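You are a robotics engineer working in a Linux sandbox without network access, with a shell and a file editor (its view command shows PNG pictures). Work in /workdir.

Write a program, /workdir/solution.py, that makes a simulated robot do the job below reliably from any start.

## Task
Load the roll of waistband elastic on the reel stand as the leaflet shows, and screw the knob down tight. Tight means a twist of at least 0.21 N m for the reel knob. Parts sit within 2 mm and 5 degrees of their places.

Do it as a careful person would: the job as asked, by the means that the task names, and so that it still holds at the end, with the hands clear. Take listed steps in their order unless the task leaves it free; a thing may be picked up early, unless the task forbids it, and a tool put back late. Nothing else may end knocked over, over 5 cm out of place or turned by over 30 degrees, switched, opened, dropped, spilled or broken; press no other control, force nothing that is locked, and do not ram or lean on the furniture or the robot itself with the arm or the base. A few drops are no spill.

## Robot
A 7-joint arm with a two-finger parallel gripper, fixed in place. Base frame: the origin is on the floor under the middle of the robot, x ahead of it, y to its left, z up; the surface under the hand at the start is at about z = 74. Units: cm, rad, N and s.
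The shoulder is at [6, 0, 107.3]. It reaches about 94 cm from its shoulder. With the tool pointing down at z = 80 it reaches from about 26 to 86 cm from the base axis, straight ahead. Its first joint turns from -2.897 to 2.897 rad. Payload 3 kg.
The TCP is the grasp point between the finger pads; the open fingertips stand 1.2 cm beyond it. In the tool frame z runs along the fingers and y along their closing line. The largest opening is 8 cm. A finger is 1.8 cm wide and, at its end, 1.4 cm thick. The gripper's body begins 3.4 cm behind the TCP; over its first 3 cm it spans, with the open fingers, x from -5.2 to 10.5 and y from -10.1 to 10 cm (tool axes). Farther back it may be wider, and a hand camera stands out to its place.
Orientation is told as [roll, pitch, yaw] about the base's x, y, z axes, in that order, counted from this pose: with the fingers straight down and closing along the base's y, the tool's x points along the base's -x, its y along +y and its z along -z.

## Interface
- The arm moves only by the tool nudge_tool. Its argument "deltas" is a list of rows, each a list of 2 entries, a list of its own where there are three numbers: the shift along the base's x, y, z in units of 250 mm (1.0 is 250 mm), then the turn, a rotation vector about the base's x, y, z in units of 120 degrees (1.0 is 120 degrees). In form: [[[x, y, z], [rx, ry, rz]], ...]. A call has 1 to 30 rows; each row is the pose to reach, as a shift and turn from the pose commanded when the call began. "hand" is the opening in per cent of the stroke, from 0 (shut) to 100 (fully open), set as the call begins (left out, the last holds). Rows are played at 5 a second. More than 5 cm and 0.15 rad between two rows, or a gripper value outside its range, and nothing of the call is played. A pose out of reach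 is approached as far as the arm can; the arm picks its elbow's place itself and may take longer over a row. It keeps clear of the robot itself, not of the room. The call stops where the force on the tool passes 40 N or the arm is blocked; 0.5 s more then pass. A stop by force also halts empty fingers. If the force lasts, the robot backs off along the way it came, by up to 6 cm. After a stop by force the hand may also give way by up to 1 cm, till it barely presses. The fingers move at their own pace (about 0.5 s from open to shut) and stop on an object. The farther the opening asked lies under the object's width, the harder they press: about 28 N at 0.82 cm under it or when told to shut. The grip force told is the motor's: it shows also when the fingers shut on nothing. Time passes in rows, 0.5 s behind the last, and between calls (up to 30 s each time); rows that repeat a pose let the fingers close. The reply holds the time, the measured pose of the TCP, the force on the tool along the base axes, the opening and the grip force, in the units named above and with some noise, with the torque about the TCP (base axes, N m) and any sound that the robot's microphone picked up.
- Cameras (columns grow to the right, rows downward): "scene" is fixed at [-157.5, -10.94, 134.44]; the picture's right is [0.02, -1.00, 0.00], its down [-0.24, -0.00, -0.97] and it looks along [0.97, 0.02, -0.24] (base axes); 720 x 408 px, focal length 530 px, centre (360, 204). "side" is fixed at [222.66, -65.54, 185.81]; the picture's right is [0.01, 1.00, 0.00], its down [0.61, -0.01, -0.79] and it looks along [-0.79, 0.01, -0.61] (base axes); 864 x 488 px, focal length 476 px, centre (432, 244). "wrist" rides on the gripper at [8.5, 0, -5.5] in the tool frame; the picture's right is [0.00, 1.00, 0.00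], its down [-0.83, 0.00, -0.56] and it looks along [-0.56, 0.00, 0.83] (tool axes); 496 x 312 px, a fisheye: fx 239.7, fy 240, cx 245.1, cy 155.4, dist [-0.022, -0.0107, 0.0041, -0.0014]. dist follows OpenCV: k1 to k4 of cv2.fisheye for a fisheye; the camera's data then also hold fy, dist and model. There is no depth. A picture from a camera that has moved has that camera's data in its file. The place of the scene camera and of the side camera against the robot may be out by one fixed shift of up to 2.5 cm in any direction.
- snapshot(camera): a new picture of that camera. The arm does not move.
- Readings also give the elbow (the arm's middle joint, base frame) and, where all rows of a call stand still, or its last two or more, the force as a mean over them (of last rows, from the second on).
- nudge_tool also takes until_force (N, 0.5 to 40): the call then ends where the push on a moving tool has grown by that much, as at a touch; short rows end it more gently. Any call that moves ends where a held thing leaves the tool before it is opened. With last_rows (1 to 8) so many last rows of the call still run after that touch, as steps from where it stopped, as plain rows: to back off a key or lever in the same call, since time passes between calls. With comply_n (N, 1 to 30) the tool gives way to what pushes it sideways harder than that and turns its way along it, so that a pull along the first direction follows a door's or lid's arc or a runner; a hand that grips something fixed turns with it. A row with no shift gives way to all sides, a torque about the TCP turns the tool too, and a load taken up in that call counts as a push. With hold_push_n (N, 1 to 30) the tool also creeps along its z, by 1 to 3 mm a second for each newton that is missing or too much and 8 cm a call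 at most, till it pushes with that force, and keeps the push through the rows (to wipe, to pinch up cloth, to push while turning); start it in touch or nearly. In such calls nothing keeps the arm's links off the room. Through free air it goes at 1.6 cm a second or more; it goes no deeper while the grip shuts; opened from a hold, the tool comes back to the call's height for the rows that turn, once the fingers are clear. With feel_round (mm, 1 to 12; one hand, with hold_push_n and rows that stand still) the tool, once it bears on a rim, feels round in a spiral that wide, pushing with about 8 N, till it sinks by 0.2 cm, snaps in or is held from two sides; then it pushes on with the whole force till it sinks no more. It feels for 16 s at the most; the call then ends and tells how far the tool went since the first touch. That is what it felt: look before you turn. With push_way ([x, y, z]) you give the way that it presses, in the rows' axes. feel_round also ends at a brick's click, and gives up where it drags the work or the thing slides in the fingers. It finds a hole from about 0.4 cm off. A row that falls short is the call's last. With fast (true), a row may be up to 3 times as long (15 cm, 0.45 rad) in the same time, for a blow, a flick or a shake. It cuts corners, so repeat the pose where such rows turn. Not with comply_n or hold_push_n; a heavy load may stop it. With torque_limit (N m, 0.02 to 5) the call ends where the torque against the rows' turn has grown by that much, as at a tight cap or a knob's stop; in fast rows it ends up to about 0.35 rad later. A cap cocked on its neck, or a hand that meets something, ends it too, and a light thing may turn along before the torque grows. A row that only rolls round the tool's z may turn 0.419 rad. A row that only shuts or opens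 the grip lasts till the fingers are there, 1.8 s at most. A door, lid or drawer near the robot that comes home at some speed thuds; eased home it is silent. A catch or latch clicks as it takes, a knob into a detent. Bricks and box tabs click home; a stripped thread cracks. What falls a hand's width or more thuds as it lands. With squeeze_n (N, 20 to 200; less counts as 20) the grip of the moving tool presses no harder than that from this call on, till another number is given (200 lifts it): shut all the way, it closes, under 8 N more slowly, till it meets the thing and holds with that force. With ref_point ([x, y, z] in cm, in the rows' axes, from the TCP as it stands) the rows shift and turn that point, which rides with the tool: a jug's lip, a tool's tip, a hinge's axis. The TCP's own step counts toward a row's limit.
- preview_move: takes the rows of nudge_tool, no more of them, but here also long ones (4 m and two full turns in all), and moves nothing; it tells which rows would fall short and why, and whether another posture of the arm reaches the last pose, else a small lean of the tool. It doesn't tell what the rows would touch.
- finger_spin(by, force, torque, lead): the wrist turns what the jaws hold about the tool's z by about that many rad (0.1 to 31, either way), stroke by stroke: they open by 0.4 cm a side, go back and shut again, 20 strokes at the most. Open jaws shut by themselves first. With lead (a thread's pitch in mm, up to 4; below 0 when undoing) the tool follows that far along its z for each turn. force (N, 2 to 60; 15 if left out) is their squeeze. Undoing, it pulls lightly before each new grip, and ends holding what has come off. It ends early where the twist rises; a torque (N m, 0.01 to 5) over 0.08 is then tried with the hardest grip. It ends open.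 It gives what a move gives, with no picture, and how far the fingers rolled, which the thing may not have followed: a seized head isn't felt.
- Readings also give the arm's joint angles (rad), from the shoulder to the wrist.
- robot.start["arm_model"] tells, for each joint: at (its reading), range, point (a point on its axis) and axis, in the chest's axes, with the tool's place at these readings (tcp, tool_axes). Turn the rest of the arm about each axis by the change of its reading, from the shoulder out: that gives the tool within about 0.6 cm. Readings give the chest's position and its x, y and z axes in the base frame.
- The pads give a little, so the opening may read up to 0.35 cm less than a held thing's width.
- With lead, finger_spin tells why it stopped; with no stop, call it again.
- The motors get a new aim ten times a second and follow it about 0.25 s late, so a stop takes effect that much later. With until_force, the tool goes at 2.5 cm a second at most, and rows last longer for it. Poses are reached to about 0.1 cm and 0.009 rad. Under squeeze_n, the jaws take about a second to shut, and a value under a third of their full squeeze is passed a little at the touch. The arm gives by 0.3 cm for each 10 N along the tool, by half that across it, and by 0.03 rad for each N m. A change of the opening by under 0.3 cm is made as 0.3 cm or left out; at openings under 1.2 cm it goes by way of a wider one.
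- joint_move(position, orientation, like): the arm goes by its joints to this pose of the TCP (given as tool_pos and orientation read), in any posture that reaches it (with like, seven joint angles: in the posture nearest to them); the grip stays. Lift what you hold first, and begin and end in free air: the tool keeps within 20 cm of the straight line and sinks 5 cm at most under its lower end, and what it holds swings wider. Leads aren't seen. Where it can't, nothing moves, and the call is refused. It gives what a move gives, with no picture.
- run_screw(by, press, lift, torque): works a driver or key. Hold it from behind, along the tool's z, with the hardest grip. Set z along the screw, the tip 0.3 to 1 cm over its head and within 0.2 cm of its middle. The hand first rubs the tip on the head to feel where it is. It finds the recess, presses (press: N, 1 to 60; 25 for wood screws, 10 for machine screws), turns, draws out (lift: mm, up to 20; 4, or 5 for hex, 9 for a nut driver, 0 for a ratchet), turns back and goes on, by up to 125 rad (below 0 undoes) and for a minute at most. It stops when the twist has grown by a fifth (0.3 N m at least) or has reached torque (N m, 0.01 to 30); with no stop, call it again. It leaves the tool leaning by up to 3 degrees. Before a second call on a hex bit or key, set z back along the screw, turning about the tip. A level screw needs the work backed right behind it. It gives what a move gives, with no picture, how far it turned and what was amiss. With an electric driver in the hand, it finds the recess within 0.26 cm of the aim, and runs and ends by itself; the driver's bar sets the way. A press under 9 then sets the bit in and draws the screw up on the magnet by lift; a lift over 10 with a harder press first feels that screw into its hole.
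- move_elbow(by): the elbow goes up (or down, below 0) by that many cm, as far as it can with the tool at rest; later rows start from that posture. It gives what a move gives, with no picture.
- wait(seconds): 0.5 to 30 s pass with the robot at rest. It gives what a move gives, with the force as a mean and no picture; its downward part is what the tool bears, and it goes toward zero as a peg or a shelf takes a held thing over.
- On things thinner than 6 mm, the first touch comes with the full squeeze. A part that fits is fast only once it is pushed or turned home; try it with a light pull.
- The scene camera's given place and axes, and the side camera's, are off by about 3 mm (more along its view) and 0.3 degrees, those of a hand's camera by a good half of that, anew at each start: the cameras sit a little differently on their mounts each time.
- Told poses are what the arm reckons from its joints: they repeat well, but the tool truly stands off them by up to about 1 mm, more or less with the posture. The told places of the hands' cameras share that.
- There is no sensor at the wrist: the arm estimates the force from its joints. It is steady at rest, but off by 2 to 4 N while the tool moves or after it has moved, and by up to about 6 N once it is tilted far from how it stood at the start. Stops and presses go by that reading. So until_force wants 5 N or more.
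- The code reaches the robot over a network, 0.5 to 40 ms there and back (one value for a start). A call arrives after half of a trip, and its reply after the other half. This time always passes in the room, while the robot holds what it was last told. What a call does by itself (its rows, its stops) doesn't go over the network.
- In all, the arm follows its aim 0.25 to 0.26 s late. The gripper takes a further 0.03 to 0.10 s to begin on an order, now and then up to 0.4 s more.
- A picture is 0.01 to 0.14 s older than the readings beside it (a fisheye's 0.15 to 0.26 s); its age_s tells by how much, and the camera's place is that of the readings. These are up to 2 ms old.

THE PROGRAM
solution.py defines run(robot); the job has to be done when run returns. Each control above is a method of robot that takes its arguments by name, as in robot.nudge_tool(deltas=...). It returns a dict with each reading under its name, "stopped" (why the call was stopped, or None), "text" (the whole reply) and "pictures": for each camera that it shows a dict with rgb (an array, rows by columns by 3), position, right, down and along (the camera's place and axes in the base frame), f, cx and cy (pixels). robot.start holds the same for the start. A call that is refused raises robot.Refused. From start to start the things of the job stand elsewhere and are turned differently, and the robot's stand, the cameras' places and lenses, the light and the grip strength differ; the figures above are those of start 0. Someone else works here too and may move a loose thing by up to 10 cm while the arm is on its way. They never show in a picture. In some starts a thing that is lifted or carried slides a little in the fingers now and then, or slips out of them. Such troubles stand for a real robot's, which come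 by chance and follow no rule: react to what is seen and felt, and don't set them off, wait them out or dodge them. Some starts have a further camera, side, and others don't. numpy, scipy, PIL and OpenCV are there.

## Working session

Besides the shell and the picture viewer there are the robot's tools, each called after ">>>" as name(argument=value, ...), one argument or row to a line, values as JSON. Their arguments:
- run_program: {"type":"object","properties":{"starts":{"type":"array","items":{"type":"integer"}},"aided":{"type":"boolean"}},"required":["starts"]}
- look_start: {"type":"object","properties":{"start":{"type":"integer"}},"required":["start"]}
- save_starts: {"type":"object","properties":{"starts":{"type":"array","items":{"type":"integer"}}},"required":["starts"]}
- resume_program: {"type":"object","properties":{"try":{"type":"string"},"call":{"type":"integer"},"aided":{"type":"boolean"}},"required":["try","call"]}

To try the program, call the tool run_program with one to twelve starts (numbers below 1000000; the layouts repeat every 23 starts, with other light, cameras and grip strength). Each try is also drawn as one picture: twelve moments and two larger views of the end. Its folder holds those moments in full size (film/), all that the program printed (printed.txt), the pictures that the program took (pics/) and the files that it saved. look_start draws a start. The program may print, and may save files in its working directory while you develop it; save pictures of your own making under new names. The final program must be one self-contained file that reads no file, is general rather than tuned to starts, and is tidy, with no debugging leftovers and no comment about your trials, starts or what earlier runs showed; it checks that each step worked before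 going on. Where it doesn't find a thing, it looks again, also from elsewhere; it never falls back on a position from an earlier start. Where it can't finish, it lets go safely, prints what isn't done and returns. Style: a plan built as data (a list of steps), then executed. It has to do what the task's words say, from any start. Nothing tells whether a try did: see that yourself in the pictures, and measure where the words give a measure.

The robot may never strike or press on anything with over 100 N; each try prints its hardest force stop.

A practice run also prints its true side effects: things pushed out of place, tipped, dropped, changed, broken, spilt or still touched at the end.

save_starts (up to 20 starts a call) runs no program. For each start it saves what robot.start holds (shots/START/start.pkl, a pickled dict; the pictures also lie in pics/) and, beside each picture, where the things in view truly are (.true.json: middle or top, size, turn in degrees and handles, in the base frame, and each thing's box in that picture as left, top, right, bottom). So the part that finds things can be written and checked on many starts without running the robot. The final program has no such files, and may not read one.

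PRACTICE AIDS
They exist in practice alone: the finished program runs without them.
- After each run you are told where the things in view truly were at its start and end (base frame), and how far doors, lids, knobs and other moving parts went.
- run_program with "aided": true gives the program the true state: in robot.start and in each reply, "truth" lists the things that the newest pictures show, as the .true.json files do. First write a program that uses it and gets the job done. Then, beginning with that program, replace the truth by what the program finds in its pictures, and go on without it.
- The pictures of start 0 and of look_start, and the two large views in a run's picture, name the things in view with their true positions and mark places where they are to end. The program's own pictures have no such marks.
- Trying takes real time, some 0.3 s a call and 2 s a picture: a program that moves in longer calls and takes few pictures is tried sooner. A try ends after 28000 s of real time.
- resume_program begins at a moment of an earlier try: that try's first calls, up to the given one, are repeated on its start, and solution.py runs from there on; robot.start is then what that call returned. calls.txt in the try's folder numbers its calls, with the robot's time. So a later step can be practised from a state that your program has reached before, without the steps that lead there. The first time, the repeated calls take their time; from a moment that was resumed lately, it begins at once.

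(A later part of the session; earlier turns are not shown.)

```bash
cd /workdir && sed -n 450,720p src/c_job.py; cat dev/hook.py dev/exp_hook.py dev/sum.sh dev/postures.py dev/rollrel.py
```

```text
    def let_go(self):
        width = self.arm.gap + (0.38 if FITTINGS[self.held].offset else 1.2)
        self.known[self.held], self.held = self.held_spot(), None
        self.arm.open_to(width)
        self.arm.move(self.arm.aim.at_height(max(self.arm.aim.point[2] + 3.0, CLEAR + 2.0)), pace=1.5, rest=0)

    def set_down(self, pose):
        """Carry the held part over everything to this pose of the hand, and leave it there."""
        high = self.lifted_to(TABLE + OVER)
        self.carry(high, pose.at_height(max(high.point[2], CLEAR)), pose.shifted(1.5 * UP))
        self.arm.creep(pose, pace=0.2)
        self.let_go()

    def is_home(self, part):
        """Look whether the part sits level on its seat."""
        self.go_over(posed(self.known[STAND].foot, self.spin).at_height(CLEAR + 2.0), hand=100)
        wide = part.radius > 5
        spot = measure([self.look()], part, self.seat_of(part), 0.6, (1.0, 0.5, 0.05 if wide else 0.01))
        miss = spot.foot - self.seat_of(part).foot
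        return (spot.quality > 0.6 and np.linalg.norm(miss[:2]) < 0.5 and abs(miss[2]) < (0.2 if wide else 0.35)
                and spot.axis[2] > np.cos(0.06))

    def press_home(self, part):
        """Press a cocked ring down with the open fingertips, one of them on its high side."""
        axis, seat = self.known[part].axis, self.seat_of(part)
        spin = (np.arctan2(axis[1], axis[0]) - bearing(seat.foot)[0]) % np.pi - np.pi / 2
        goal = posed(seat.at(part.height + 1.25), spin)
        self.go_over(goal.at_height(CLEAR - 3.0), hand=100)
        self.arm.creep(goal, force=12)

    def mount(self, part):
        """Put a part in its place on the stand."""
        self.spin = -np.pi / 2 if FITTINGS[part].offset else 0.0
        view = self.find(part)
        centred = apart(self.known[part], self.known[STAND]) < 0.6
        if centred and FITTINGS[part].offset:
            self.press_home(part)
        elif not centred or self.known[part].foot[2] > self.seat_of(part).foot[2] + 0.3:
            self.pick(part, view)
            self.bring_over_stand()
            self.thread_on()
            self.let_go()
        if not self.is_home(part):
            self.find_stand()
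            raise Setback(f'the {part.name} is not home')
        self.stack.append(part)

    def centre_roll(self):
        """The play of the core and of the roll adds up: slide the roll to the middle under the open fingertips."""
        for leeway in (0.1, 0.1, 0.1, 0.12, 0.15, 0.2, 0.25):
            self.go_over(posed(self.known[STAND].foot).at_height(CLEAR + 2.0), hand=100)
            view = self.look()
            roll = measure([view], ROLL, self.seat_of(ROLL), 0.6, (1.0, 0.01, 0.002))
            if not self.track_stand(view) or roll.quality < 0.5:
                self.find_stand()
                continue
            miss = (self.seat_of(ROLL).foot - roll.foot) * [1, 1, 0]
            if np.linalg.norm(miss) < leeway:
                return
            self.travel(posed(roll.at(ROLL.height + 3.0)), rest=0)
            self.arm.creep(posed(roll.at(ROLL.height + 1.4)), pace=0.4)
            self.arm.drag(miss, push=6)
        raise Setback('the roll does not come to the middle')

    # ---- the knob

    def knob_height(self):
        """Look at the knob on the stud: how far it is over its seat, or None if it is not there."""
        view = self.look()
        if not self.track_stand(view):
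            return None
        spot = max((measure([view], KNOB_CROWN, self.on_stand(seat_height(KNOB) + over), 0.3, (0.05, 0.5, 0.003))
                    for over in (0.0, 0.35, 0.7)), key=lambda spot: spot.quality)
        return spot.foot[2] - self.seat_of(KNOB).foot[2] if spot.quality > 0.5 else None

    def knob_pose(self, view):
        """Look at the knob, which this view shows, from two more sides. Gives how it lies."""
        views, over, middle = [view], self.arm.aim.point, self.known[KNOB].at(KNOB.face)
        for spin in (-1.5, 1.5):
            pose = posed(over, spin)
            self.travel(pose.shifted(3.0 * pose.axes[:, 0]))
            views.append(self.look())
        if middle[2] < self.seat_of(UPPER).foot[2]:
            for view, part in product(views, self.stack):
                view.hide_part(part, self.seat_of(part))
        lying = knob_lying(views, middle)
        if not lying:
            raise Setback('it does not show how the knob lies')
        return lying

    def plan_righting(self, lying):
        """The grasp in reach that has room and lets the hand turn the knob furthest toward upright."""
        opening, floor = FITTINGS[KNOB].opening, knob_points(lying)[:, 2].min()
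        reel = [(part, self.seat_of(part)) for part in self.stack]
        options = []
        for spin, tip in product(np.radians(np.arange(-100, 101, 5)), np.radians(np.arange(-25, 41, 5))):
            for lean in np.radians(np.arange(0, 25, 3)):
                pose = posed(lying.at(KNOB.face), spin, lean, tip)
                pose = pose.at_height(max(pose.point[2], floor + 0.2 - (finger_points(opening) @ pose.axes[2]).min()))
                if pose.in_reach():
                    axis = pose.to_tool(lying).axis
                    tilt_left = abs(np.arctan2(axis[0], -axis[2]) - righting_tip(axis))
                    cost = tilt_left + 3 * abs(axis[1]) + lean + 0.2 * abs(tip) + 0.05 * abs(spin)
                    options.append((cost + 4 * crowding(pose, opening, reel), pose))
                    break
        if not options:
            raise Stuck('the reel knob is out of reach')
        return min(options, key=lambda option: option[0])[1]

    def right_knob(self, lying):
        """Take the knob as it lies, turn it toward upright, and set it down between where the flanges lay."""
        grasp = self.plan_righting(lying)
        before = grasp.drawn_back(4.5)
        self.travel(drawn_in(self.arm.aim), drawn_in(before), hand=FITTINGS[KNOB].opening / 8 * 100)
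        self.go_over(before)
        if not self.arm.creep(grasp, rest=2) and np.linalg.norm(self.arm.pose.point - grasp.point) > 0.6:
            raise Setback('the fingers met something on the way to the reel knob')
        self.arm.shut()
        self.held, self.hold = KNOB, self.arm.pose.to_tool(lying)
        self.taken_at.setdefault(KNOB, grasp)
        self.check_grip()
        place, tip = (self.laid_out[LOWER] + self.laid_out[UPPER]) / 2, righting_tip(self.hold.axis)
        aside = bearing(place)[0] - bearing(self.known[STAND].foot)[0]
        pose = posed(place, np.copysign(np.pi / 2, tip * aside), tip=tip)      # the hand's low side is away from the reel
        lowest = (np.vstack([knob_points(self.hold), finger_points(self.arm.gap)]) @ pose.axes[2]).min()
        self.carry(before, before.at_height(CLEAR), drawn_in(before), drawn_in(pose))
        self.set_down(pose.at_height(BOARD + 0.15 - lowest))

    def knob_in_the_open(self):
        """Find the knob. If it has fallen over or is too near the reel for the hand, stand it up in the open."""
        for _ in range(ATTEMPTS):
            self.spin = 0.0
            view = self.find(KNOB)
            crowded = apart(self.known[KNOB], self.known[STAND]) < 13.5
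            if not crowded and KNOB not in self.taken_at:
                return view
            lying = self.knob_pose(view)
            if not crowded and lying.axis[2] > 0.9:
                return self.find(KNOB)
            self.right_knob(lying)
        raise Stuck('the knob cannot be stood up')

    def start_knob(self):
        """Set the knob on the stud and give it its first turn."""
        self.pick(KNOB, self.knob_in_the_open())
        self.bring_over_stand()
        for _ in range(3):
            self.line_up(STAND.height + 0.5)
            self.lower(0.1)
            found = self.arm.feel_for_hole(5)
            self.check_grip()
            if found:
                break
            self.carry(self.lifted_to(TABLE + STAND.height + 0.8))
        else:
            raise Setback('the knob does not find the stud')
        self.known[KNOB], self.held = self.held_spot(), None
        self.arm.screw(np.pi, TORQUES[0], PITCH)

    def fasten(self):
        """Screw the knob on until it is down on the flange and tight."""
        if KNOB in self.taken_at:
            self.find_stand()
        if KNOB not in self.taken_at or self.knob_height() is None:
            self.start_knob()
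        over = self.knob_between_jaws()
        for torque in TORQUES:
            heading = self.arm.pose.axes[:, 1]
            upright = turn(np.arctan2(-heading[0], heading[1]) * UP) @ DOWN
            if not self.arm.creep(Pose(self.seat_of(KNOB).at(max(over, 0.0) + FITTINGS[KNOB].grip), upright)):
                raise Setback('the fingers met something at the knob')
            tight = self.arm.screw(31.0, torque, PITCH)
            over = self.knob_between_jaws()
            if tight and over < 0.2:
                return
        raise Stuck('the knob does not come tight')

    def knob_between_jaws(self):
        """Open the jaws round the knob and give its height over its seat."""
        self.arm.open_to(FITTINGS[KNOB].width + 1.6)
        over = self.knob_height()
        if over is None:
            raise Setback('the knob is not on the stud')
        return over

    # ---- ending

    def withdraw(self):
        """Take the hand clear, and check the loaded reel once more."""
        self.travel(self.arm.aim.at_height(CLEAR + 2.0))
        self.travel(posed(self.arm.aim.point), hand=100)
        over = self.knob_height()
        self.retire()
        if over is None or over > 0.3:
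            raise Stuck('the knob is not down on the reel')

    def retire(self):
        direction, distance = bearing(self.arm.aim.point)
        self.arm.move(posed(point_at(direction, min(distance, 55.0), TABLE + 30.0)))

    def free_hand(self):
        """After a setback: set down what is held, and draw the fingers back."""
        if self.held:
            with suppress(Setback):
                self.set_down(self.taken_at[self.held])
                self.find_stand()
                return
        if self.held:
            raise Stuck(f'the {self.held.name} could not be set down')
        self.arm.open_to(self.arm.gap + 0.5)
        if self.arm.aim.point[2] < CLEAR:
            self.arm.move(self.arm.aim.drawn_back(4.0), rest=0)

    def give_up(self):
        """Let go safely, and take the hand clear."""
        with suppress(Setback, Stuck):
            self.free_hand()
        if self.held:
            self.arm.creep(self.arm.aim.at_height(TABLE + 2.0))
            self.let_go()
        self.arm.move(self.arm.aim.at_height(max(self.arm.aim.point[2], CLEAR + 2.0)))
        self.retire()


@dataclass(frozen=True)
class Step:
    title: str
    action: object
    arguments: tuple = ()


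PLAN = (
    Step('find the parts', Job.survey),
    Step('check the hand camera', Job.calibrate, (LOWER,)),
    Step('measure the stand', Job.measure_stand),
    Step('put the lower flange on the spindle', Job.mount, (LOWER,)),
    Step('put the core over its hub', Job.mount, (CORE,)),
    Step('put the roll over the core', Job.mount, (ROLL,)),
    Step('centre the roll', Job.centre_roll),
    Step('put the upper flange on', Job.mount, (UPPER,)),
    Step('screw the knob down tight', Job.fasten),
    Step('take the hand clear and check the reel', Job.withdraw),
)


def carry_out(job, step):
    """Do a step, and do it again after a setback."""
    for _ in range(ATTEMPTS):
        try:
            return step.action(job, *step.arguments)
        except Setback as setback:
            print(f'Trying again: {setback}.')
            job.free_hand()
    raise Stuck('too many setbacks')


def run(robot):
    job = Job(robot)
    for number, step in enumerate(PLAN):
        try:
            carry_out(job, step)
        except (Stuck, robot.Refused) as trouble:
            print(f'Stopped: {trouble}. Not done: ' + '; '.join(left.title for left in PLAN[number:]) + '.')
            with suppress(robot.Refused):
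                job.give_up()
            return
        print(f'Done: {step.title}.')


import pickle as _pk, builtins as _b, sys as _sys, traceback as _tb
_LOG = open('log.txt', 'w'); _T = {}; _N = [0]; _JOB = [None]
def _log(*a): _b.print(*a, file=_LOG, flush=True)
def print(*a):
    _log('PRINT', *a)
    if not str(a[0]).startswith('Done: '): _b.print(*a)
np.set_printoptions(precision=2, suppress=True)
def _who():
    f = _sys._getframe(2); names = []
    while f and len(names) < 9:
        if f.f_code.co_name not in ('<genexpr>', '<listcomp>', 'play', 'move', 'call', 'run', '_run'): names.append(f.f_code.co_name)
        f = f.f_back
    return '<'.join(names[:3])
_KNOWN = ('stopped', 'text', 'clock', 'tool_pos', 'orientation', 'force', 'torque', 'finger_gap', 'grasp_force', 'joint angles', 'elbow', "joints allow a turn about the tool's z of", 'chest position', 'chest axes', 'truth', 'pictures', 'mean force')
class _Robot:
    def __init__(s, r): s._r = r; s.start = r.start; s.Refused = r.Refused; s.last = r.start; s.truth(r.start, 'start')
    def truth(s, r, tag):
        for t in r.get('truth') or []:
            o = _T.get(t['name']); _T[t['name']] = t
            if t['name'] in [p.name for p in PARTS] or 'board' in t['name'] or 'leaflet' in t['name']:
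                if o is None or np.abs(np.subtract(o['centre'], t['centre'])).max() > 0.15 or abs(o['tilt'] - t['tilt']) > 1:
                    rel = ''
                    if _JOB[0] and _JOB[0].held and _JOB[0].held.name == t['name']:
                        p = Pose(np.array(s.last['tool_pos']), Rotation.from_euler('xyz', s.last['orientation']).as_matrix() @ DOWN); rel = 'in hand %s' % ((t['centre'] - p.point) @ p.axes)
                    _log('      TRUE', t['name'], t['centre'], 'tilt', t['tilt'], 'yaw', t['yaw'], t['foot_top_z'], rel)
    def __getattr__(s, name):
        def call(**kw):
            r = getattr(s._r, name)(**kw); who = _who()
            if name == 'snapshot':
                j = _JOB[0]
                _pk.dump(dict(pic=r['pictures'][kw['camera']], truth=r.get('truth'), state={k: v for k, v in s.last.items() if k != 'pictures'}, err=j.arm.camera_error.copy() if j else None, who=who, held=j.held.name if j and j.held else None), open('snap_%03d.pkl' % _N[0], 'wb'))
                _log('snap', _N[0], who); _N[0] += 1
            elif 'tool_pos' in r:
                s.last = r
                _log('%.1f' % r['clock'], who, len(kw.get('deltas', [])), {k: (round(v, 2) if isinstance(v, float) else v) for k, v in kw.items() if k != 'deltas'}, r['tool_pos'], r['orientation'], 'F', r['force'], 'Mz', r['torque'][2], 'gap', r['finger_gap'], 'STOP %s' % r['stopped'] if r['stopped'] else '', {k: v for k, v in r.items() if k not in _KNOWN} or '')
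            s.truth(r, name)
            return r
        return call
_measure = measure
def measure(views, part, guess, *a, **k):
    m = _measure(views, part, guess, *a, **k); t = _T.get(part.name)
    _log('   fit', part.name, _who.__call__() if 0 else _sys._getframe(1).f_code.co_name, len(views), m.foot, 'tilt', np.degrees(m.axis[:2]), 'q %.2f' % m.quality, 'moved', m.foot - guess.foot, 'err %s' % (m.at(part.height / 2) - [*t['centre'][:2], np.mean(t['foot_top_z']) if not t['tilt'] else t['centre'][2]]) if t else '')
    return m
_init = Job.__init__
def _init2(self, robot): _init(self, robot); _JOB[0] = self
Job.__init__ = _init2
_run = run
def run(robot):
    try: _run(_Robot(robot))
    except Exception: _log(_tb.format_exc()); raise
    _log('camera error', _JOB[0].arm.camera_error)

def run(robot):
    arm = Arm(robot)
    def show(t, r): _b.print(t, r['clock'], r['tool_pos'], np.round(r['joint angles'], 2), np.round(r['elbow']), r['force'], r['stopped'], {k: v for k, v in r.items() if k not in _KNOWN and k != 'arm_model'})
    show('start', robot.start)
    def preview(*goals):
        poses = [p for e in zip((arm.aim,) + goals, goals) for p in path(*e, 6.0, False)][:30]
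        rows = [[list((pose.point - arm.aim.point) / 25.0), list(Rotation.from_matrix(pose.axes @ arm.aim.axes.T).as_rotvec() / np.radians(120))] for pose in poses]
        r = robot.preview_move(deltas=rows); _b.print('preview', len(rows), {k: v for k, v in r.items() if k != 'truth'})
    preview(posed(point_at(1.0, 49, 112)))
    r0 = bearing(arm.aim.point)[1]
    for d, r, z, s in ((2.6, 46, 118, -1.57), (3.1, 40, 122, -1.57), (3.1, 26, 122, -1.57), (3.1, 14, 122, 0), (1.5, 14, 122, 0), (1.5, 49, 112, 0), (0.9, 60, 100, 0)):
        ok = arm.move(posed(point_at(d, r, z), s), rest=0)
        show((d, r, z, ok), arm.reading)
    preview(posed(point_at(0.3, 49, 112)))
#!/bin/bash
# summary of logs: prints, stops, final clock
for d in "$@"; do echo "== $d"; awk '/^[0-9]+\.[0-9] /{t=$1} /^PRINT/{ if ($0 !~ /Done:/) print t, $0; else printf "%s ", t} /STOP/ && !/force on the tool changed/ && !/it sank/ {s=$0; sub(/.*STOP/,"",s); print "\n  ", $1, $2, "STOP", substr(s,1,70)} /Traceback|Error/{print}' $d/log.txt; echo; done
import glob,pickle,numpy as np,sys
np.set_printoptions(precision=2,suppress=True,linewidth=200)
R=[]
for f in glob.glob('/workdir/shots/*/start.pkl'):
    d=pickle.load(open(f,'rb')); p=np.array(d['tool_pos']); s=int(f.split('/')[-2])
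    R.append((abs(d['joint angles'][2]),s,np.array(d['joint angles']),p,np.arctan2(p[1],p[0]-6),np.hypot(p[1],p[0]-6),np.array(d['elbow']),np.array(d['orientation'])))
for r in sorted(R,key=lambda r:-r[0])[:int(sys.argv[1])]: print(r[1],r[1]%23,r[2],'dir %.2f r %.0f z %.0f'%(r[4],r[5],r[3][2]),'elbow',r[6].round(),r[7])
print(len(R), 'dirs', np.sort([r[4] for r in R]), 'z', np.percentile([r[3][2] for r in R],[0,50,100]), 'r', np.percentile([r[5] for r in R],[0,50,100]))
import glob,re,numpy as np,sys
V=lambda s:np.array([float(x) for x in re.findall(r'-?\d+\.?\d*',s)])
for f in sorted(sum([glob.glob(f'runs/{p}/log.txt') for p in sys.argv[1:]],[])):
    t=open(f).read()
    if 'Done: put the roll' not in t or 'Done: put the core' not in t: continue
    a=t.split('Done: put the core')[1]; b,c=a.split('Done: put the roll')[:2]
    st=re.findall(r'fit lower flange track_stand 1 (\[.*?\])',b); s2=re.findall(r'fit lower flange track_stand 1 (\[.*?\])',c)
    op=re.findall(r'open_to<let_go<mount 1 \{.*?\} (\[.*?\]) (\[.*?\]) F (\[.*?\]).*?gap (\S+)(.*)',b)
    lo=re.findall(r'creep<lower<thread_on.*?\} (\[.*?\]) .*gap \S+ (.*)',b)
    if not(st and s2 and op): continue
    s,s2,p=V(st[-1]),V(s2[0]),V(op[-1][0]); d=(s-p)[:2]; u=d/np.linalg.norm(d); m=(s2-s)[:2]
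    print(f[5:-8],'r %.2f h %.2f'%(np.linalg.norm(d),p[2]-s[2]+3),'moved along %.2f across %.2f'%(m@u,np.cross(u,m)),op[-1][1],'gap',op[-1][3],'40N' if '40 N (' in op[-1][4] else '', 'touch at h %.2f'%(V(lo[-1][0])[2]-s[2]+3) if 'STOP' in lo[-1][1] else '')
```

```bash
cd /workdir && cat src/a_sight.py
```

```text
"""Load the roll of elastic on the reel stand and screw the knob down tight.

All parts are round, so each is found in the wrist camera's pictures by its colour and then
measured by fitting its circular edges. Units are cm, rad and N, in the robot's base frame.
"""
from contextlib import suppress
from dataclasses import dataclass, replace
from itertools import product

import cv2
import numpy as np
from scipy.ndimage import gaussian_filter1d
from scipy.optimize import least_squares
from scipy.spatial.transform import Rotation

UP = np.array([0.0, 0.0, 1.0])
TABLE = 74.0
BOARD = TABLE + 0.8      # the top of the boards on which the parts are laid out


# ---------------------------------------------------------------- the parts

@dataclass(frozen=True)
class Circle:
    """A round edge of a part: the 'far' or 'near' half of its outline, 'all' round, or a 'hole'."""
    radius: float
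    height: float
    side: str


@dataclass(frozen=True)
class Part:
    """A round part. Heights count from its foot."""
    name: str
    colour: str
    radius: float
    height: float
    face: float          # height of the disc that shows from above
    bore: float          # radius of the middle that does not show its colour
    circles: tuple


STAND = Part('reel stand', 'slate', 7.2, 8.8, 1.3, 0.0, (Circle(7.16, 1.3, 'all'),))
LOWER = Part('lower flange', 'blue', 7.0, 2.6, 0.3, 0.0, (Circle(6.98, 0.29, 'all'),))
CORE = Part('reel core', 'red', 2.5, 2.5, 1.6, 1.2,
            (Circle(2.45, 2.43, 'far'), Circle(2.49, 0.12, 'near'), Circle(1.44, 2.39, 'hole')))
ROLL = Part('elastic roll', 'white', 5.5, 2.5, 2.4, 2.8, (Circle(5.47, 2.38, 'far'), Circle(2.53, 2.5, 'hole')))
UPPER = Part('upper flange', 'yellow', 7.0, 2.1, 0.3, 0.0, (Circle(6.98, 0.29, 'all'),))
KNOB = Part('reel knob', 'black', 1.55, 2.1, 1.4, 0.0,
            (Circle(1.52, 1.92, 'far'), Circle(1.52, 0.9, 'near'), Circle(0.85, 0.0, 'near')))
KNOB_CROWN = replace(KNOB, circles=KNOB.circles[:1])      # on the reel, the knob's lower edges lie in shadow
KNOB_HELD = replace(KNOB, colour='dark')                  # over the reel, it takes on the flange's colour
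KNOB_OUTLINE = ((0.85, 0.0), (1.55, 0.9), (1.55, 1.9), (0.6, 2.08))      # radius and height of its corners
PARTS = (STAND, LOWER, CORE, ROLL, UPPER, KNOB)


@dataclass
class Spot:
    """Where a part is: the middle of its foot, its axis, and how well the picture agreed."""
    foot: np.ndarray
    axis: np.ndarray
    quality: float = 0.0

    def at(self, height):
        return self.foot + height * self.axis

    def spokes(self, count):
        first = unit(np.cross(self.axis, [0.6, 0.8, 0.01]))
        angles = np.arange(count)[:, None] * 2 * np.pi / count
        return np.cos(angles) * first + np.sin(angles) * np.cross(self.axis, first)


def unit(vectors):
    return vectors / np.maximum(np.linalg.norm(vectors, axis=-1, keepdims=True), 1e-9)


def turn(vector):
    return Rotation.from_rotvec(vector).as_matrix()


def ramp(value, zero, one):
    return np.clip((value - zero) / (one - zero), 0, 1)


# ---------------------------------------------------------------- seeing

class View:
    """One wrist picture: its fisheye camera, its colours, and which pixels are not hidden."""

    def __init__(self, picture, tcp, tool, gap):
        self.image = np.asarray(picture['rgb'], np.float32)
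        self.origin = np.array(picture['position'], float)
        self.axes = np.array([picture['right'], picture['down'], picture['along']], float)
        self.focal = np.array([picture['f'], picture.get('fy', picture['f'])])
        self.centre = np.array([picture['cx'], picture['cy']])
        self.warp = np.r_[np.array(picture['dist'])[::-1], 1.0]
        rows, columns = np.indices(self.image.shape[:2])
        self.clear = (np.hypot(columns - self.centre[0], rows - self.centre[1]) < 1.05 * self.focal[0]).astype(np.uint8)
        self.clear[:3] = self.clear[-3:] = self.clear[:, :3] = self.clear[:, -3:] = 0
        palm = np.array([[2.6, y, -3.2] for y in np.linspace(-12, 12, 25)])
        outline = self.project(tcp + palm @ tool.T)
        self.clear[rows > np.interp(columns, outline[:, 0], outline[:, 1])] = 0
        for side in (-1, 1):
            corners = [[x * half, side * (gap / 2 + y), z] for x in (-1, 1) for half, y, z in
                       ((0.7, 0.0, 1.1), (0.7, 1.3, 1.1), (0.9, 0.0, -0.7), (1.1, 0.9, -3.2), (1.1, 2.6, -3.2))]
            self.hide(tcp + np.array(corners) @ tool.T)
        self.light = cv2.GaussianBlur(self.image.mean(axis=2), (0, 0), 0.7) + 8
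        self.colours = self.colour_maps()

    def colour_maps(self):
        """For each colour, how much each pixel looks like it, from 0 to 1."""
        smooth = cv2.GaussianBlur(self.image, (0, 0), 0.8)
        logs = np.log(smooth + 8)
        red, blue = logs[..., 0] - logs[..., 1], logs[..., 2] - logs[..., 1]
        light = smooth.max(axis=2)
        light /= max(np.percentile(light[self.clear > 0], 85), 1.0)
        return {
            'blue': ramp(blue, 0.09, 0.2),
            'yellow': ramp(-blue - 1.3 * np.maximum(red, 0), 0.2, 0.35),
            'red': ramp(red + 0.5 * blue, 0.1, 0.22),
            'slate': ramp(light, 0.88, 0.66) * ramp(blue - red, -0.2, -0.04) * ramp(blue, 0.2, 0.1),
            'black': ramp(light, 0.55, 0.33) * ramp(np.hypot(red, blue), 0.9, 0.6),
            'dark': ramp(light, 0.75, 0.35),
            'white': ramp(light, 0.4, 0.55) * ramp(red, -0.04, 0.0) * ramp(red - blue, 0.42, 0.28)
                     * ramp(blue, 0.15, 0.05),
            'ground': ramp(light, 0.35, 0.55) * np.maximum(ramp(red, 0.0, -0.04), ramp(blue, -0.16, -0.26)),
        }

    def project(self, points):
        local = (points - self.origin) @ self.axes.T
        off_axis = np.maximum(np.hypot(local[..., 0], local[..., 1]), 1e-9)
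        angle = np.arctan2(off_axis, local[..., 2])
        spread = angle * np.polyval(self.warp, angle ** 2)
        return local[..., :2] * (spread / off_axis)[..., None] * self.focal + self.centre

    def hide(self, points):
        """Leave out the pixels that the hull of these points covers."""
        hull = cv2.convexHull(self.project(points).round().astype(np.int32))
        cv2.fillConvexPoly(self.clear, hull, 0)
        cv2.polylines(self.clear, [hull], True, 0, 5)

    def hide_part(self, part, spot):
        wall = (0.0, part.height) if part.bore else (0.0, part.face)
        self.hide(np.vstack([spot.at(height) + part.radius * spot.spokes(48) for height in wall]))

    @staticmethod
    def sample(layer, pixels):
        pixels = pixels.astype(np.float32)
        return cv2.remap(layer, pixels[..., 0], pixels[..., 1], cv2.INTER_LINEAR)

    def shows(self, pixels):
        return self.sample(self.clear.astype(np.float32), np.atleast_3d(pixels.T).T).reshape(pixels.shape[:-1]) > 0.99


def edge_points(view, part, spot, reach):
    """Search across each circle of the part, up to reach cm, for where its edge really is."""
    found = []
    for circle in part.circles:
        radius, height, side = circle.radius, circle.height, circle.side
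        spokes = spot.spokes(96 if radius > 3 else 48 if radius > 1 else 24)
        points = spot.at(height) + radius * spokes
        facing = np.sum(unit(view.origin - points) * spokes, axis=1)
        pixels = view.project(points)
        keep = view.shows(pixels) & {'far': facing < -0.05, 'near': facing > 0.15}.get(side, True)
        for other in part.circles:
            if side == other.side == 'near' and other is not circle:
                rays, middle = points - view.origin, spot.at(other.height) - view.origin
                crossings = rays * (middle @ spot.axis / (rays @ spot.axis))[:, None]
                keep &= np.linalg.norm(crossings - middle, axis=1) > other.radius + 0.05
        if not keep.any():
            continue
        spokes, points, pixels = spokes[keep], points[keep], pixels[keep]
        along = unit(view.project(points + 0.01 * np.cross(spot.axis, spokes)) - pixels)
        across = np.c_[along[:, 1], -along[:, 0]]
        across *= np.sign(np.sum((view.project(points + 0.01 * spokes) - pixels) * across, axis=1))[:, None]
        across *= -1 if side == 'hole' else 1
        span = max(2.0, reach * view.focal[0] / np.linalg.norm(view.origin - spot.at(height)))
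        steps = np.arange(-span - 2.5, span + 2.51, 0.25)
        lines = pixels[:, None] + steps[:, None] * across[:, None]
        profile = np.mean([view.sample(view.image, lines + k * along[:, None]) for k in (-1, 0, 1)], axis=0)
        slope = np.linalg.norm(gaussian_filter1d(profile, 2.5, axis=1, order=1), axis=2)[:, 10:-10]
        colour = view.sample(view.colours[part.colour], lines)
        fall = np.clip(colour[:, :-20] - colour[:, 20:], 0, 1) if side != 'hole' else np.ones_like(slope)
        peak = (slope >= np.roll(slope, 1, axis=1)) & (slope >= np.roll(slope, -1, axis=1))
        peak[:, [0, -1]] = False
        merit = np.sqrt(slope) * (0.1 + fall) * peak * view.shows(lines)[:, 10:-10]
        best = np.clip(merit.argmax(axis=1), 1, slope.shape[1] - 2)
        each = np.arange(len(best))
        before, top, after = (slope[each, best + k] for k in (-1, 0, 1))
        offset = steps[best + 10] + 0.125 * np.clip((before - after) / np.minimum(before - 2 * top + after, -1e-6), -2, 2)
        weight = (merit[each, best] > 0) * ramp(top, 0.2, 1.0) * (0.2 + 0.8 * ramp(fall[each, best], 0.0, 0.4))
        found.append((view, height, radius * spokes, pixels + offset[:, None] * across, across, weight, span))
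    return found


def measure(views, part, guess, reach=1.0, sway=(2.0, 1.0, 0.1)):
    """Fit the part's circles to the pictures. sway: how far off the guess may be (across, up, tilt)."""
    spot, pivot = guess, part.face
    trust = 1 / np.array([sway[0], sway[0], sway[1], sway[2], sway[2]])
    start = np.r_[guess.at(pivot), 0.0, 0.0]
    tilts = guess.spokes(4)[:2]
    state = start
    for share in (1.0, 0.6, 0.3, 0.15, 0.0, 0.0):
        edges = [edge for view in views for edge in edge_points(view, part, spot, share * reach)]
        weights = np.concatenate([edge[5] for edge in edges] or [[]])
        if weights.sum() < 6:
            return Spot(guess.foot, guess.axis, 0.0)
        undo = turn(state[3:] @ tilts).T
        blur = max(0.4, 0.15 * max(edge[6] for edge in edges))

        def misses(x):
            rotation = turn(x[3:] @ tilts)
            middle = [x[:3] + (height - pivot) * (rotation @ guess.axis) for _, height, *_ in edges]
            return np.concatenate([np.sum((view.project(centre + arms @ (rotation @ undo).T) - pixels) * across, axis=1)
                                   for centre, (view, _, arms, pixels, across, *_) in zip(middle, edges)])

        def costs(x):
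            miss = misses(x) / blur
            return np.r_[np.sign(miss) * np.sqrt(np.log1p(miss ** 2) * weights * 16 / len(miss)), (x - start) * trust]

        state = start + least_squares(lambda step: costs(start + step), state - start, method='lm', max_nfev=120).x
        axis = turn(state[3:] @ tilts) @ guess.axis
        spot = Spot(state[:3] - pivot * axis, axis)
    spot.quality = float(np.sum(weights * ramp(np.abs(misses(state)), 1.5, 0.8)) / max(len(weights), 20))
    return spot


def candidates(view, part, base, count=4, cell=0.25):
    """Places in the view where a disc of the part's size and colour lies, if its foot is at height base."""
    depth = view.origin[2] - base - part.face
    middle = view.origin[:2] + 0.7 * depth * unit(view.axes[2, :2])
    steps = np.arange(-1.8 * depth, 1.8 * depth, cell)
    x, y = np.meshgrid(middle[0] + steps, middle[1] + steps, indexing='ij')
    pixels = view.project(np.stack([x, y, np.full_like(x, base + part.face)], axis=-1))
    seen = (view.shows(pixels) & (np.hypot(x - view.origin[0], y - view.origin[1]) < 1.9 * depth)).astype(np.float32)
    colour = view.sample(view.colours[part.colour], pixels).astype(np.float32)
    ground = view.sample(view.colours['ground'], pixels).astype(np.float32)
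    half = np.arange(-int((part.radius + 2.5) / cell), int((part.radius + 2.5) / cell) + 1) * cell
    distance = np.hypot(*np.meshgrid(half, half))

    def mean(layer, zone):
        kernel = (zone / zone.sum()).astype(np.float32)
        share = cv2.filter2D(seen, -1, kernel, borderType=cv2.BORDER_CONSTANT)
        total = cv2.filter2D(layer * seen, -1, kernel, borderType=cv2.BORDER_CONSTANT)
        return total / np.maximum(share, 0.05), share

    inside, share = mean(colour, (distance < part.radius - 0.2) & (distance >= part.bore))
    around = (distance > part.radius + 0.5) & (distance < part.radius + 2.5)
    score = (inside - mean(colour, around)[0]) * ramp(share, 0.2, 0.6) * (0.5 + 0.5 * mean(ground, around)[0])
    places = []
    for _ in range(count):
        best = np.unravel_index(score.argmax(), score.shape)
        if score[best] < 0.15:
            break
        places.append((float(score[best]), Spot(np.array([x[best], y[best], base]), UP)))
        score[np.hypot(x - x[best], y - y[best]) < part.radius + 1] = 0
    return places


def knob_points(spot):
    """Points on the corners of the knob's outline."""
    return np.vstack([spot.at(height) + radius * spot.spokes(24) for radius, height in KNOB_OUTLINE])


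def dark_edges(view, middle):
    """The pixels, as columns and rows, on the sharp edges of the dark thing about a point. Specks are left out."""
    rows, columns = np.indices(view.clear.shape)
    centre, scale = view.project(middle), view.focal[0] / np.linalg.norm(view.origin - middle)
    distance = np.hypot(columns - centre[0], rows - centre[1]) / scale
    light, ring = view.light, cv2.getStructuringElement(cv2.MORPH_ELLIPSE, (5, 5))
    lightest, darkest = cv2.dilate(light, ring), cv2.erode(light, ring)
    dark = darkest < np.minimum(0.6 * lightest, 1.3 * np.median(light[distance < 1.3]))
    edges = view.clear * (dark & (light < (lightest + darkest) / 2) & (distance < 2.6))
    _, labels, boxes, _ = cv2.connectedComponentsWithStats(edges)
    return np.argwhere(edges * (boxes[:, 2:4].max(axis=1) > scale)[labels])[:, ::-1]


def knob_lying(views, middle):
    """How the knob lies, whichever way up: by its outline, and by the black bore in its foot. None if unseen."""
    angles = np.arange(32) * np.pi / 16
    fan = np.array([np.cos(angles), np.sin(angles)])
    outlines = []
    for view in views:
        edges = dark_edges(view, middle)
        if len(edges) > 60:
            ends = edges[(edges @ fan).argmax(axis=0)]
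            outlines.append((view, np.sum(ends * fan.T, axis=1) + 0.4, view.shows(ends + 2 * fan.T)))
    if len(outlines) < 2:
        return None

    def placed(x, axis):
        axis = unit(axis + x[3:] @ Spot(middle, axis).spokes(4)[:2])
        return Spot(middle + x[:3] - KNOB.face * axis, axis)

    def misses(x, axis):
        points = knob_points(placed(x, axis))
        return np.concatenate([((view.project(points) @ fan).max(axis=0) - reach)[shown]
                               for view, reach, shown in outlines] + [x[:3], 8 * x[3:]])

    fallen = [turn(heading * UP) @ turn([0, tilt, 0]) @ UP for heading in angles[::4] for tilt in (0.85, 1.6)]
    fits = []
    for axis in [UP, -UP] + fallen:
        fit = least_squares(misses, np.zeros(5), args=(axis,), loss='cauchy', max_nfev=25)
        spot, cost = placed(fit.x, axis), fit.cost / len(fit.fun)
        for view, *_ in outlines:
            if unit(spot.foot - view.origin) @ spot.axis > 0.5:
                bore_and_rim = view.project(np.vstack([spot.foot, spot.foot + 0.65 * spot.spokes(8)]))
                shades = view.sample(view.light, bore_and_rim[None])[0]
                cost += 0.3 * (ramp(shades[0] / np.median(shades[1:]), 0.55, 0.85) - 0.5)
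        fits.append((cost, spot))
    return min(fits, key=lambda fit: fit[0])[1]
```

```bash
cd /workdir && for d in runs/027*; do echo "== $d"; cut -c1-520 $d/printed.txt; done; python3 dev/postures.py 14; ls shots | wc -l
```

```text
== runs/027_start0
start 0.0 [-14.26, 36.57, 111.39] [ 0.96 -0.76  0.91  2.36  0.59  1.35  1.57] [-10. -11. 134.] [0.0, 0.0, 0.0] None {}
preview 30 {'stopped': None, 'text': "would fall short: row 6, 11, 12, 13, 14, 15, 16, 17, 18, 19, 20, 21, 22, 23, 24, 25, 26, 27, 28, 29, 30 (row 6: the arm would meet the robot's body; short by 0.6 cm and 0.017 rad; another posture of the arm reaches the last pose)", 'would fall short': "row 6, 11, 12, 13, 14, 15, 16, 17, 18, 19, 20, 21, 22, 23, 24, 25, 26, 27, 28, 29, 30 (row 6: the arm would meet the robot's body; short by 0.6 cm and 0.017 rad; another posture of the arm reaches the last pose)", 'pictures': {}}
(2.6, 46, 118, True) 3.0 [-33.43, 23.7, 118.04] [ 1.25 -0.76  1.    2.09  0.62  1.54  1.04] [ -6. -16. 133.] [-1.5, 1.4, -0.9] None {}
(3.1, 40, 122, True) 5.4 [-33.95, 1.67, 122.01] [ 1.74 -0.99  0.83  2.13  0.68  1.75  0.9 ] [  4. -24. 129.] [-1.3, 3.2, -0.7] None {}
(3.1, 26, 122, True) 6.9 [-19.97, 1.05, 121.99] [ 1.93 -1.27  0.54  2.41  0.55  1.9   0.78] [ 12. -28. 123.] [-3.8, 2.3, -1.3] None {}
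(3.1, 14, 122, True) 10.8 [-7.96, 0.6, 122.0] [ 2.46 -1.39  0.2   2.57  0.22  1.96 -0.52] [ 28. -20. 121.] [-1.2, 0.2, -1.0] None {}
(1.5, 14, 122, True) 14.7 [6.99, 13.98, 122.01] [ 1.7  -1.34 -0.07  2.58 -0.07  1.89  0.16] [ 10. -28. 123.] [-1.3, 1.6, -1.8] None {}
(1.5, 49, 112, True) 17.8 [9.44, 48.9, 111.95] [ 1.76 -0.21 -0.24  2.17 -0.05  1.18  0.04] [  8.   2. 140.] [-0.6, 1.0, -0.6] None {}
(0.9, 60, 100, True) 21.1 [43.27, 47.01, 100.02] [ 1.42  0.26 -0.55  1.96  0.16  0.96 -0.11] [ 12.  14. 136.] [-2.5, 2.1, 0.8] None {}
preview 7 {'stopped': None, 'text': 'every row is in reach', 'every row is in reach': '', 'pictures': {}}
== runs/027_start1
start 0.0 [-18.93, 44.67, 109.26] [ 0.33 -1.21  1.21  2.06  1.08  1.7   1.32] [-24.  -2. 121.] [0.0, 0.0, 0.0] None {}
preview 30 {'stopped': None, 'text': "would fall short: row 12, 13, 14, 15, 16, 17, 18, 19, 20, 21, 22, 23, 24, 25, 26, 27, 28, 29, 30 (row 12: the arm would meet the robot's body; short by 0.5 cm and 0.017 rad; another posture of the arm reaches the last pose)", 'would fall short': "row 12, 13, 14, 15, 16, 17, 18, 19, 20, 21, 22, 23, 24, 25, 26, 27, 28, 29, 30 (row 12: the arm would meet the robot's body; short by 0.5 cm and 0.017 rad; another posture of the arm reaches the last pose)", 'pictures': {}}
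(2.6, 46, 118, True) 2.8 [-33.44, 23.64, 117.99] [ 0.92 -1.19  1.    2.04  0.95  1.86  0.78] [-16. -18. 123.] [0.8, 0.4, 0.6] None {}
(3.1, 40, 122, True) 5.1 [-33.95, 1.64, 121.95] [ 1.39 -1.33  0.81  2.08  0.92  2.05  0.66] [ -5. -28. 120.] [0.1, 0.6, 0.8] None {}
(3.1, 26, 122, True) 6.6 [-19.97, 1.05, 121.97] [ 1.57 -1.48  0.56  2.37  0.68  2.12  0.5 ] [  2. -31. 117.] [-1.4, -1.1, 0.7] None {}
(3.1, 14, 122, True) 10.5 [-8.0, 0.64, 121.98] [ 2.24 -1.44  0.25  2.56  0.28  2.   -0.7 ] [ 23. -25. 119.] [-0.2, 0.0, -0.1] None {}
(1.5, 14, 122, True) 14.4 [7.04, 13.94, 121.94] [ 1.49 -1.33  0.    2.58  0.    1.89 -0.01] [  4. -29. 123.] [0.7, -0.4, -0.7] None {}
(1.5, 49, 112, True) 17.6 [9.48, 48.87, 111.98] [ 1.46 -0.21  0.04  2.17  0.01  1.18 -0.01] [  6.   2. 140.] [-0.4, -0.1, -0.6] None {}
(0.9, 60, 100, True) 20.9 [43.29, 46.96, 99.94] [ 1.16  0.24 -0.27  1.96  0.08  0.96 -0.05] [ 14.  13. 136.] [-0.5, 0.3, 0.3] None {}
preview 7 {'stopped': None, 'text': 'every row is in reach', 'every row is in reach': '', 'pictures': {}}
== runs/027_start1022
start 0.0 [-19.63, 35.43, 109.81] [ 1.21 -0.57  0.87  2.35  0.46  1.22  1.82] [ -4. -10. 137.] [0.0, 0.0, 0.0] None {}
preview 30 {'stopped': None, 'text': "would fall short: row 10, 15, 16, 17, 18, 19, 20, 21, 22, 23, 24, 25, 26, 27, 28, 29, 30 (row 10: the arm would meet the robot's body; short by 1.4 cm and 0.017 rad; another posture of the arm reaches the last pose)", 'would fall short': "row 10, 15, 16, 17, 18, 19, 20, 21, 22, 23, 24, 25, 26, 27, 28, 29, 30 (row 10: the arm would meet the robot's body; short by 1.4 cm and 0.017 rad; another posture of the arm reaches the last pose)", 'pictures': {}}
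(2.6, 46, 118, True) 2.8 [-33.42, 23.75, 117.98] [ 1.53 -0.54  0.87  2.11  0.4   1.42  1.23] [ -1. -11. 137.] [1.5, -3.5, -2.5] None {}
(3.1, 40, 122, True) 5.1 [-33.95, 1.67, 122.03] [ 1.94 -0.83  0.78  2.15  0.54  1.64  1.04] [  8. -20. 133.] [1.4, -1.2, 0.7] None {}
(3.1, 26, 122, True) 6.6 [-19.95, 1.04, 122.01] [ 2.14 -1.17  0.48  2.43  0.46  1.8   0.93] [ 17. -24. 126.] [0.3, -2.7, 0.2] None {}
(3.1, 14, 122, True) 10.6 [-7.93, 0.54, 121.98] [ 2.48 -1.39  0.2   2.57  0.21  1.95 -0.5 ] [ 28. -19. 121.] [0.7, 0.2, 0.5] None {}
(1.5, 14, 122, True) 14.5 [7.01, 13.91, 122.03] [ 1.72 -1.34 -0.08  2.58 -0.08  1.9   0.18] [ 11. -28. 123.] [-1.1, -1.1, 1.4] None {}
(1.5, 49, 112, True) 17.6 [9.46, 48.91, 111.99] [ 1.78 -0.21 -0.26  2.17 -0.06  1.18  0.04] [  8.   2. 140.] [0.9, -2.7, 0.6] None {}
(0.9, 60, 100, True) 20.9 [43.26, 46.98, 99.98] [ 1.45  0.27 -0.58  1.96  0.18  0.97 -0.12] [ 12.  14. 136.] [-1.7, 0.3, 0.2] None {}
preview 7 {'stopped': None, 'text': 'every row is in reach', 'every row is in reach': '', 'pictures': {}}
1 1 [ 0.33 -1.21  1.21  2.06  1.08  1.7   1.32] dir 2.08 r 51 z 109 elbow [-24.  -2. 121.] [0. 0. 0.]
10 10 [ 0.29 -1.2   1.17  2.03  1.06  1.74  1.28] dir 2.04 r 51 z 111 elbow [-23.  -1. 122.] [0. 0. 0.]
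28 5 [ 0.12 -0.52 -0.96  2.4  -0.47  1.11 -0.56] dir -0.93 r 45 z 106 elbow [ -5.  -8. 137.] [0. 0. 0.]
19 19 [ 0.41 -0.31 -0.95  2.44 -0.32  0.91 -0.33] dir -0.57 r 46 z 101 elbow [  4.  -8. 139.] [0. 0. 0.]
0 0 [ 0.96 -0.76  0.91  2.36  0.59  1.35  1.57] dir 2.08 r 42 z 111 elbow [-10. -11. 134.] [ 0. -0.  0.]
1022 10 [ 1.21 -0.57  0.87  2.35  0.46  1.22  1.82] dir 2.20 r 44 z 110 elbow [ -4. -10. 137.] [0. 0. 0.]
5 5 [ 0.21 -0.47 -0.82  2.38 -0.37  1.13 -0.39] dir -0.69 r 44 z 108 elbow [ -2.  -8. 138.] [0. 0. 0.]
30 7 [ 1.08 -0.43  0.66  2.54  0.32  0.97  1.51] dir 1.76 r 42 z 103 elbow [ -2.  -4. 139.] [0. 0. 0.]
14 14 [-0.3  -0.58 -0.48  2.54 -0.28  1.14 -0.59] dir -0.84 r 38 z 108 elbow [ -6.  -0. 138.] [0. 0. 0.]
9 9 [ 1.16 -0.52  0.41  2.51  0.22  1.12  1.42] dir 1.61 r 40 z 108 elbow [ -1.  -7. 139.] [0. 0. 0.]
13 13 [ 0.26 -0.15 -0.38  2.3  -0.07  0.99 -0.08] dir -0.13 r 49 z 105 elbow [ 10.  -2. 140.] [0. 0. 0.]
20 20 [-0.09 -0.4  -0.35  2.39 -0.15  1.14 -0.35] dir -0.47 r 43 z 110 elbow [  1.  -2. 139.] [0. 0. 0.]
22 22 [-0.08 -0.37 -0.34  2.45 -0.14  1.04 -0.33] dir -0.44 r 43 z 107 elbow [  2.  -2. 140.] [0. 0. 0.]
2 2 [-0.21 -0.5  -0.32  2.56 -0.17  1.07 -0.41] dir -0.56 r 39 z 107 elbow [ -3.  -1. 139.] [0. 0. 0.]
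41 dirs [-0.93 -0.84 -0.83 -0.79 -0.69 -0.57 -0.56 -0.47 -0.44 -0.23 -0.17 -0.14 -0.13 -0.06 -0.06 -0.03 -0.02  0.01  0.08  0.13  0.13  0.14  0.15  0.17  0.19  0.23  0.28  0.47  0.72  0.84  0.86  0.93  1.17
  1.37  1.45  1.61  1.76  2.04  2.08  2.08  2.2 ] z [ 98.69 106.81 111.39] r [33.84 43.88 51.87]
41
```

>>> save_starts(
  starts=[2000,2001,2002,2003,2004,2005,2006,2007,2008,2009,2010,2011,2012,2013,2014,2015,2016,2017,2018,2019],
)

```text
shots/2000: start.pkl, pics/000_scene.true.json, pics/000_wrist.true.json, pics/000_side.true.json
shots/2001: start.pkl, pics/000_scene.true.json, pics/000_wrist.true.json, pics/000_side.true.json
shots/2002: start.pkl, pics/000_scene.true.json, pics/000_wrist.true.json, pics/000_side.true.json
shots/2003: start.pkl, pics/000_scene.true.json, pics/000_wrist.true.json, pics/000_side.true.json
shots/2004: start.pkl, pics/000_scene.true.json, pics/000_wrist.true.json, pics/000_side.true.json
shots/2005: start.pkl, pics/000_scene.true.json, pics/000_wrist.true.json, pics/000_side.true.json
shots/2006: start.pkl, pics/000_scene.true.json, pics/000_wrist.true.json, pics/000_side.true.json
shots/2007: start.pkl, pics/000_scene.true.json, pics/000_wrist.true.json, pics/000_side.true.json
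shots/2008: start.pkl, pics/000_scene.true.json, pics/000_wrist.true.json, pics/000_side.true.json
shots/2009: start.pkl, pics/000_scene.true.json, pics/000_wrist.true.json, pics/000_side.true.json
shots/2010: start.pkl, pics/000_scene.true.json, pics/000_wrist.true.json, pics/000_side.true.json
shots/2011: start.pkl, pics/000_scene.true.json, pics/000_wrist.true.json, pics/000_side.true.json
shots/2012: start.pkl, pics/000_scene.true.json, pics/000_wrist.true.json, pics/000_side.true.json
shots/2013: start.pkl, pics/000_scene.true.json, pics/000_wrist.true.json, pics/000_side.true.json
shots/2014: start.pkl, pics/000_scene.true.json, pics/000_wrist.true.json, pics/000_side.true.json
shots/2015: start.pkl, pics/000_scene.true.json, pics/000_wrist.true.json, pics/000_side.true.json
shots/2016: start.pkl, pics/000_scene.true.json, pics/000_wrist.true.json, pics/000_side.true.json
shots/2017: start.pkl, pics/000_scene.true.json, pics/000_wrist.true.json, pics/000_side.true.json
shots/2018: start.pkl, pics/000_scene.true.json, pics/000_wrist.true.json, pics/000_side.true.json
shots/2019: start.pkl, pics/000_scene.true.json, pics/000_wrist.true.json, pics/000_side.true.json
```

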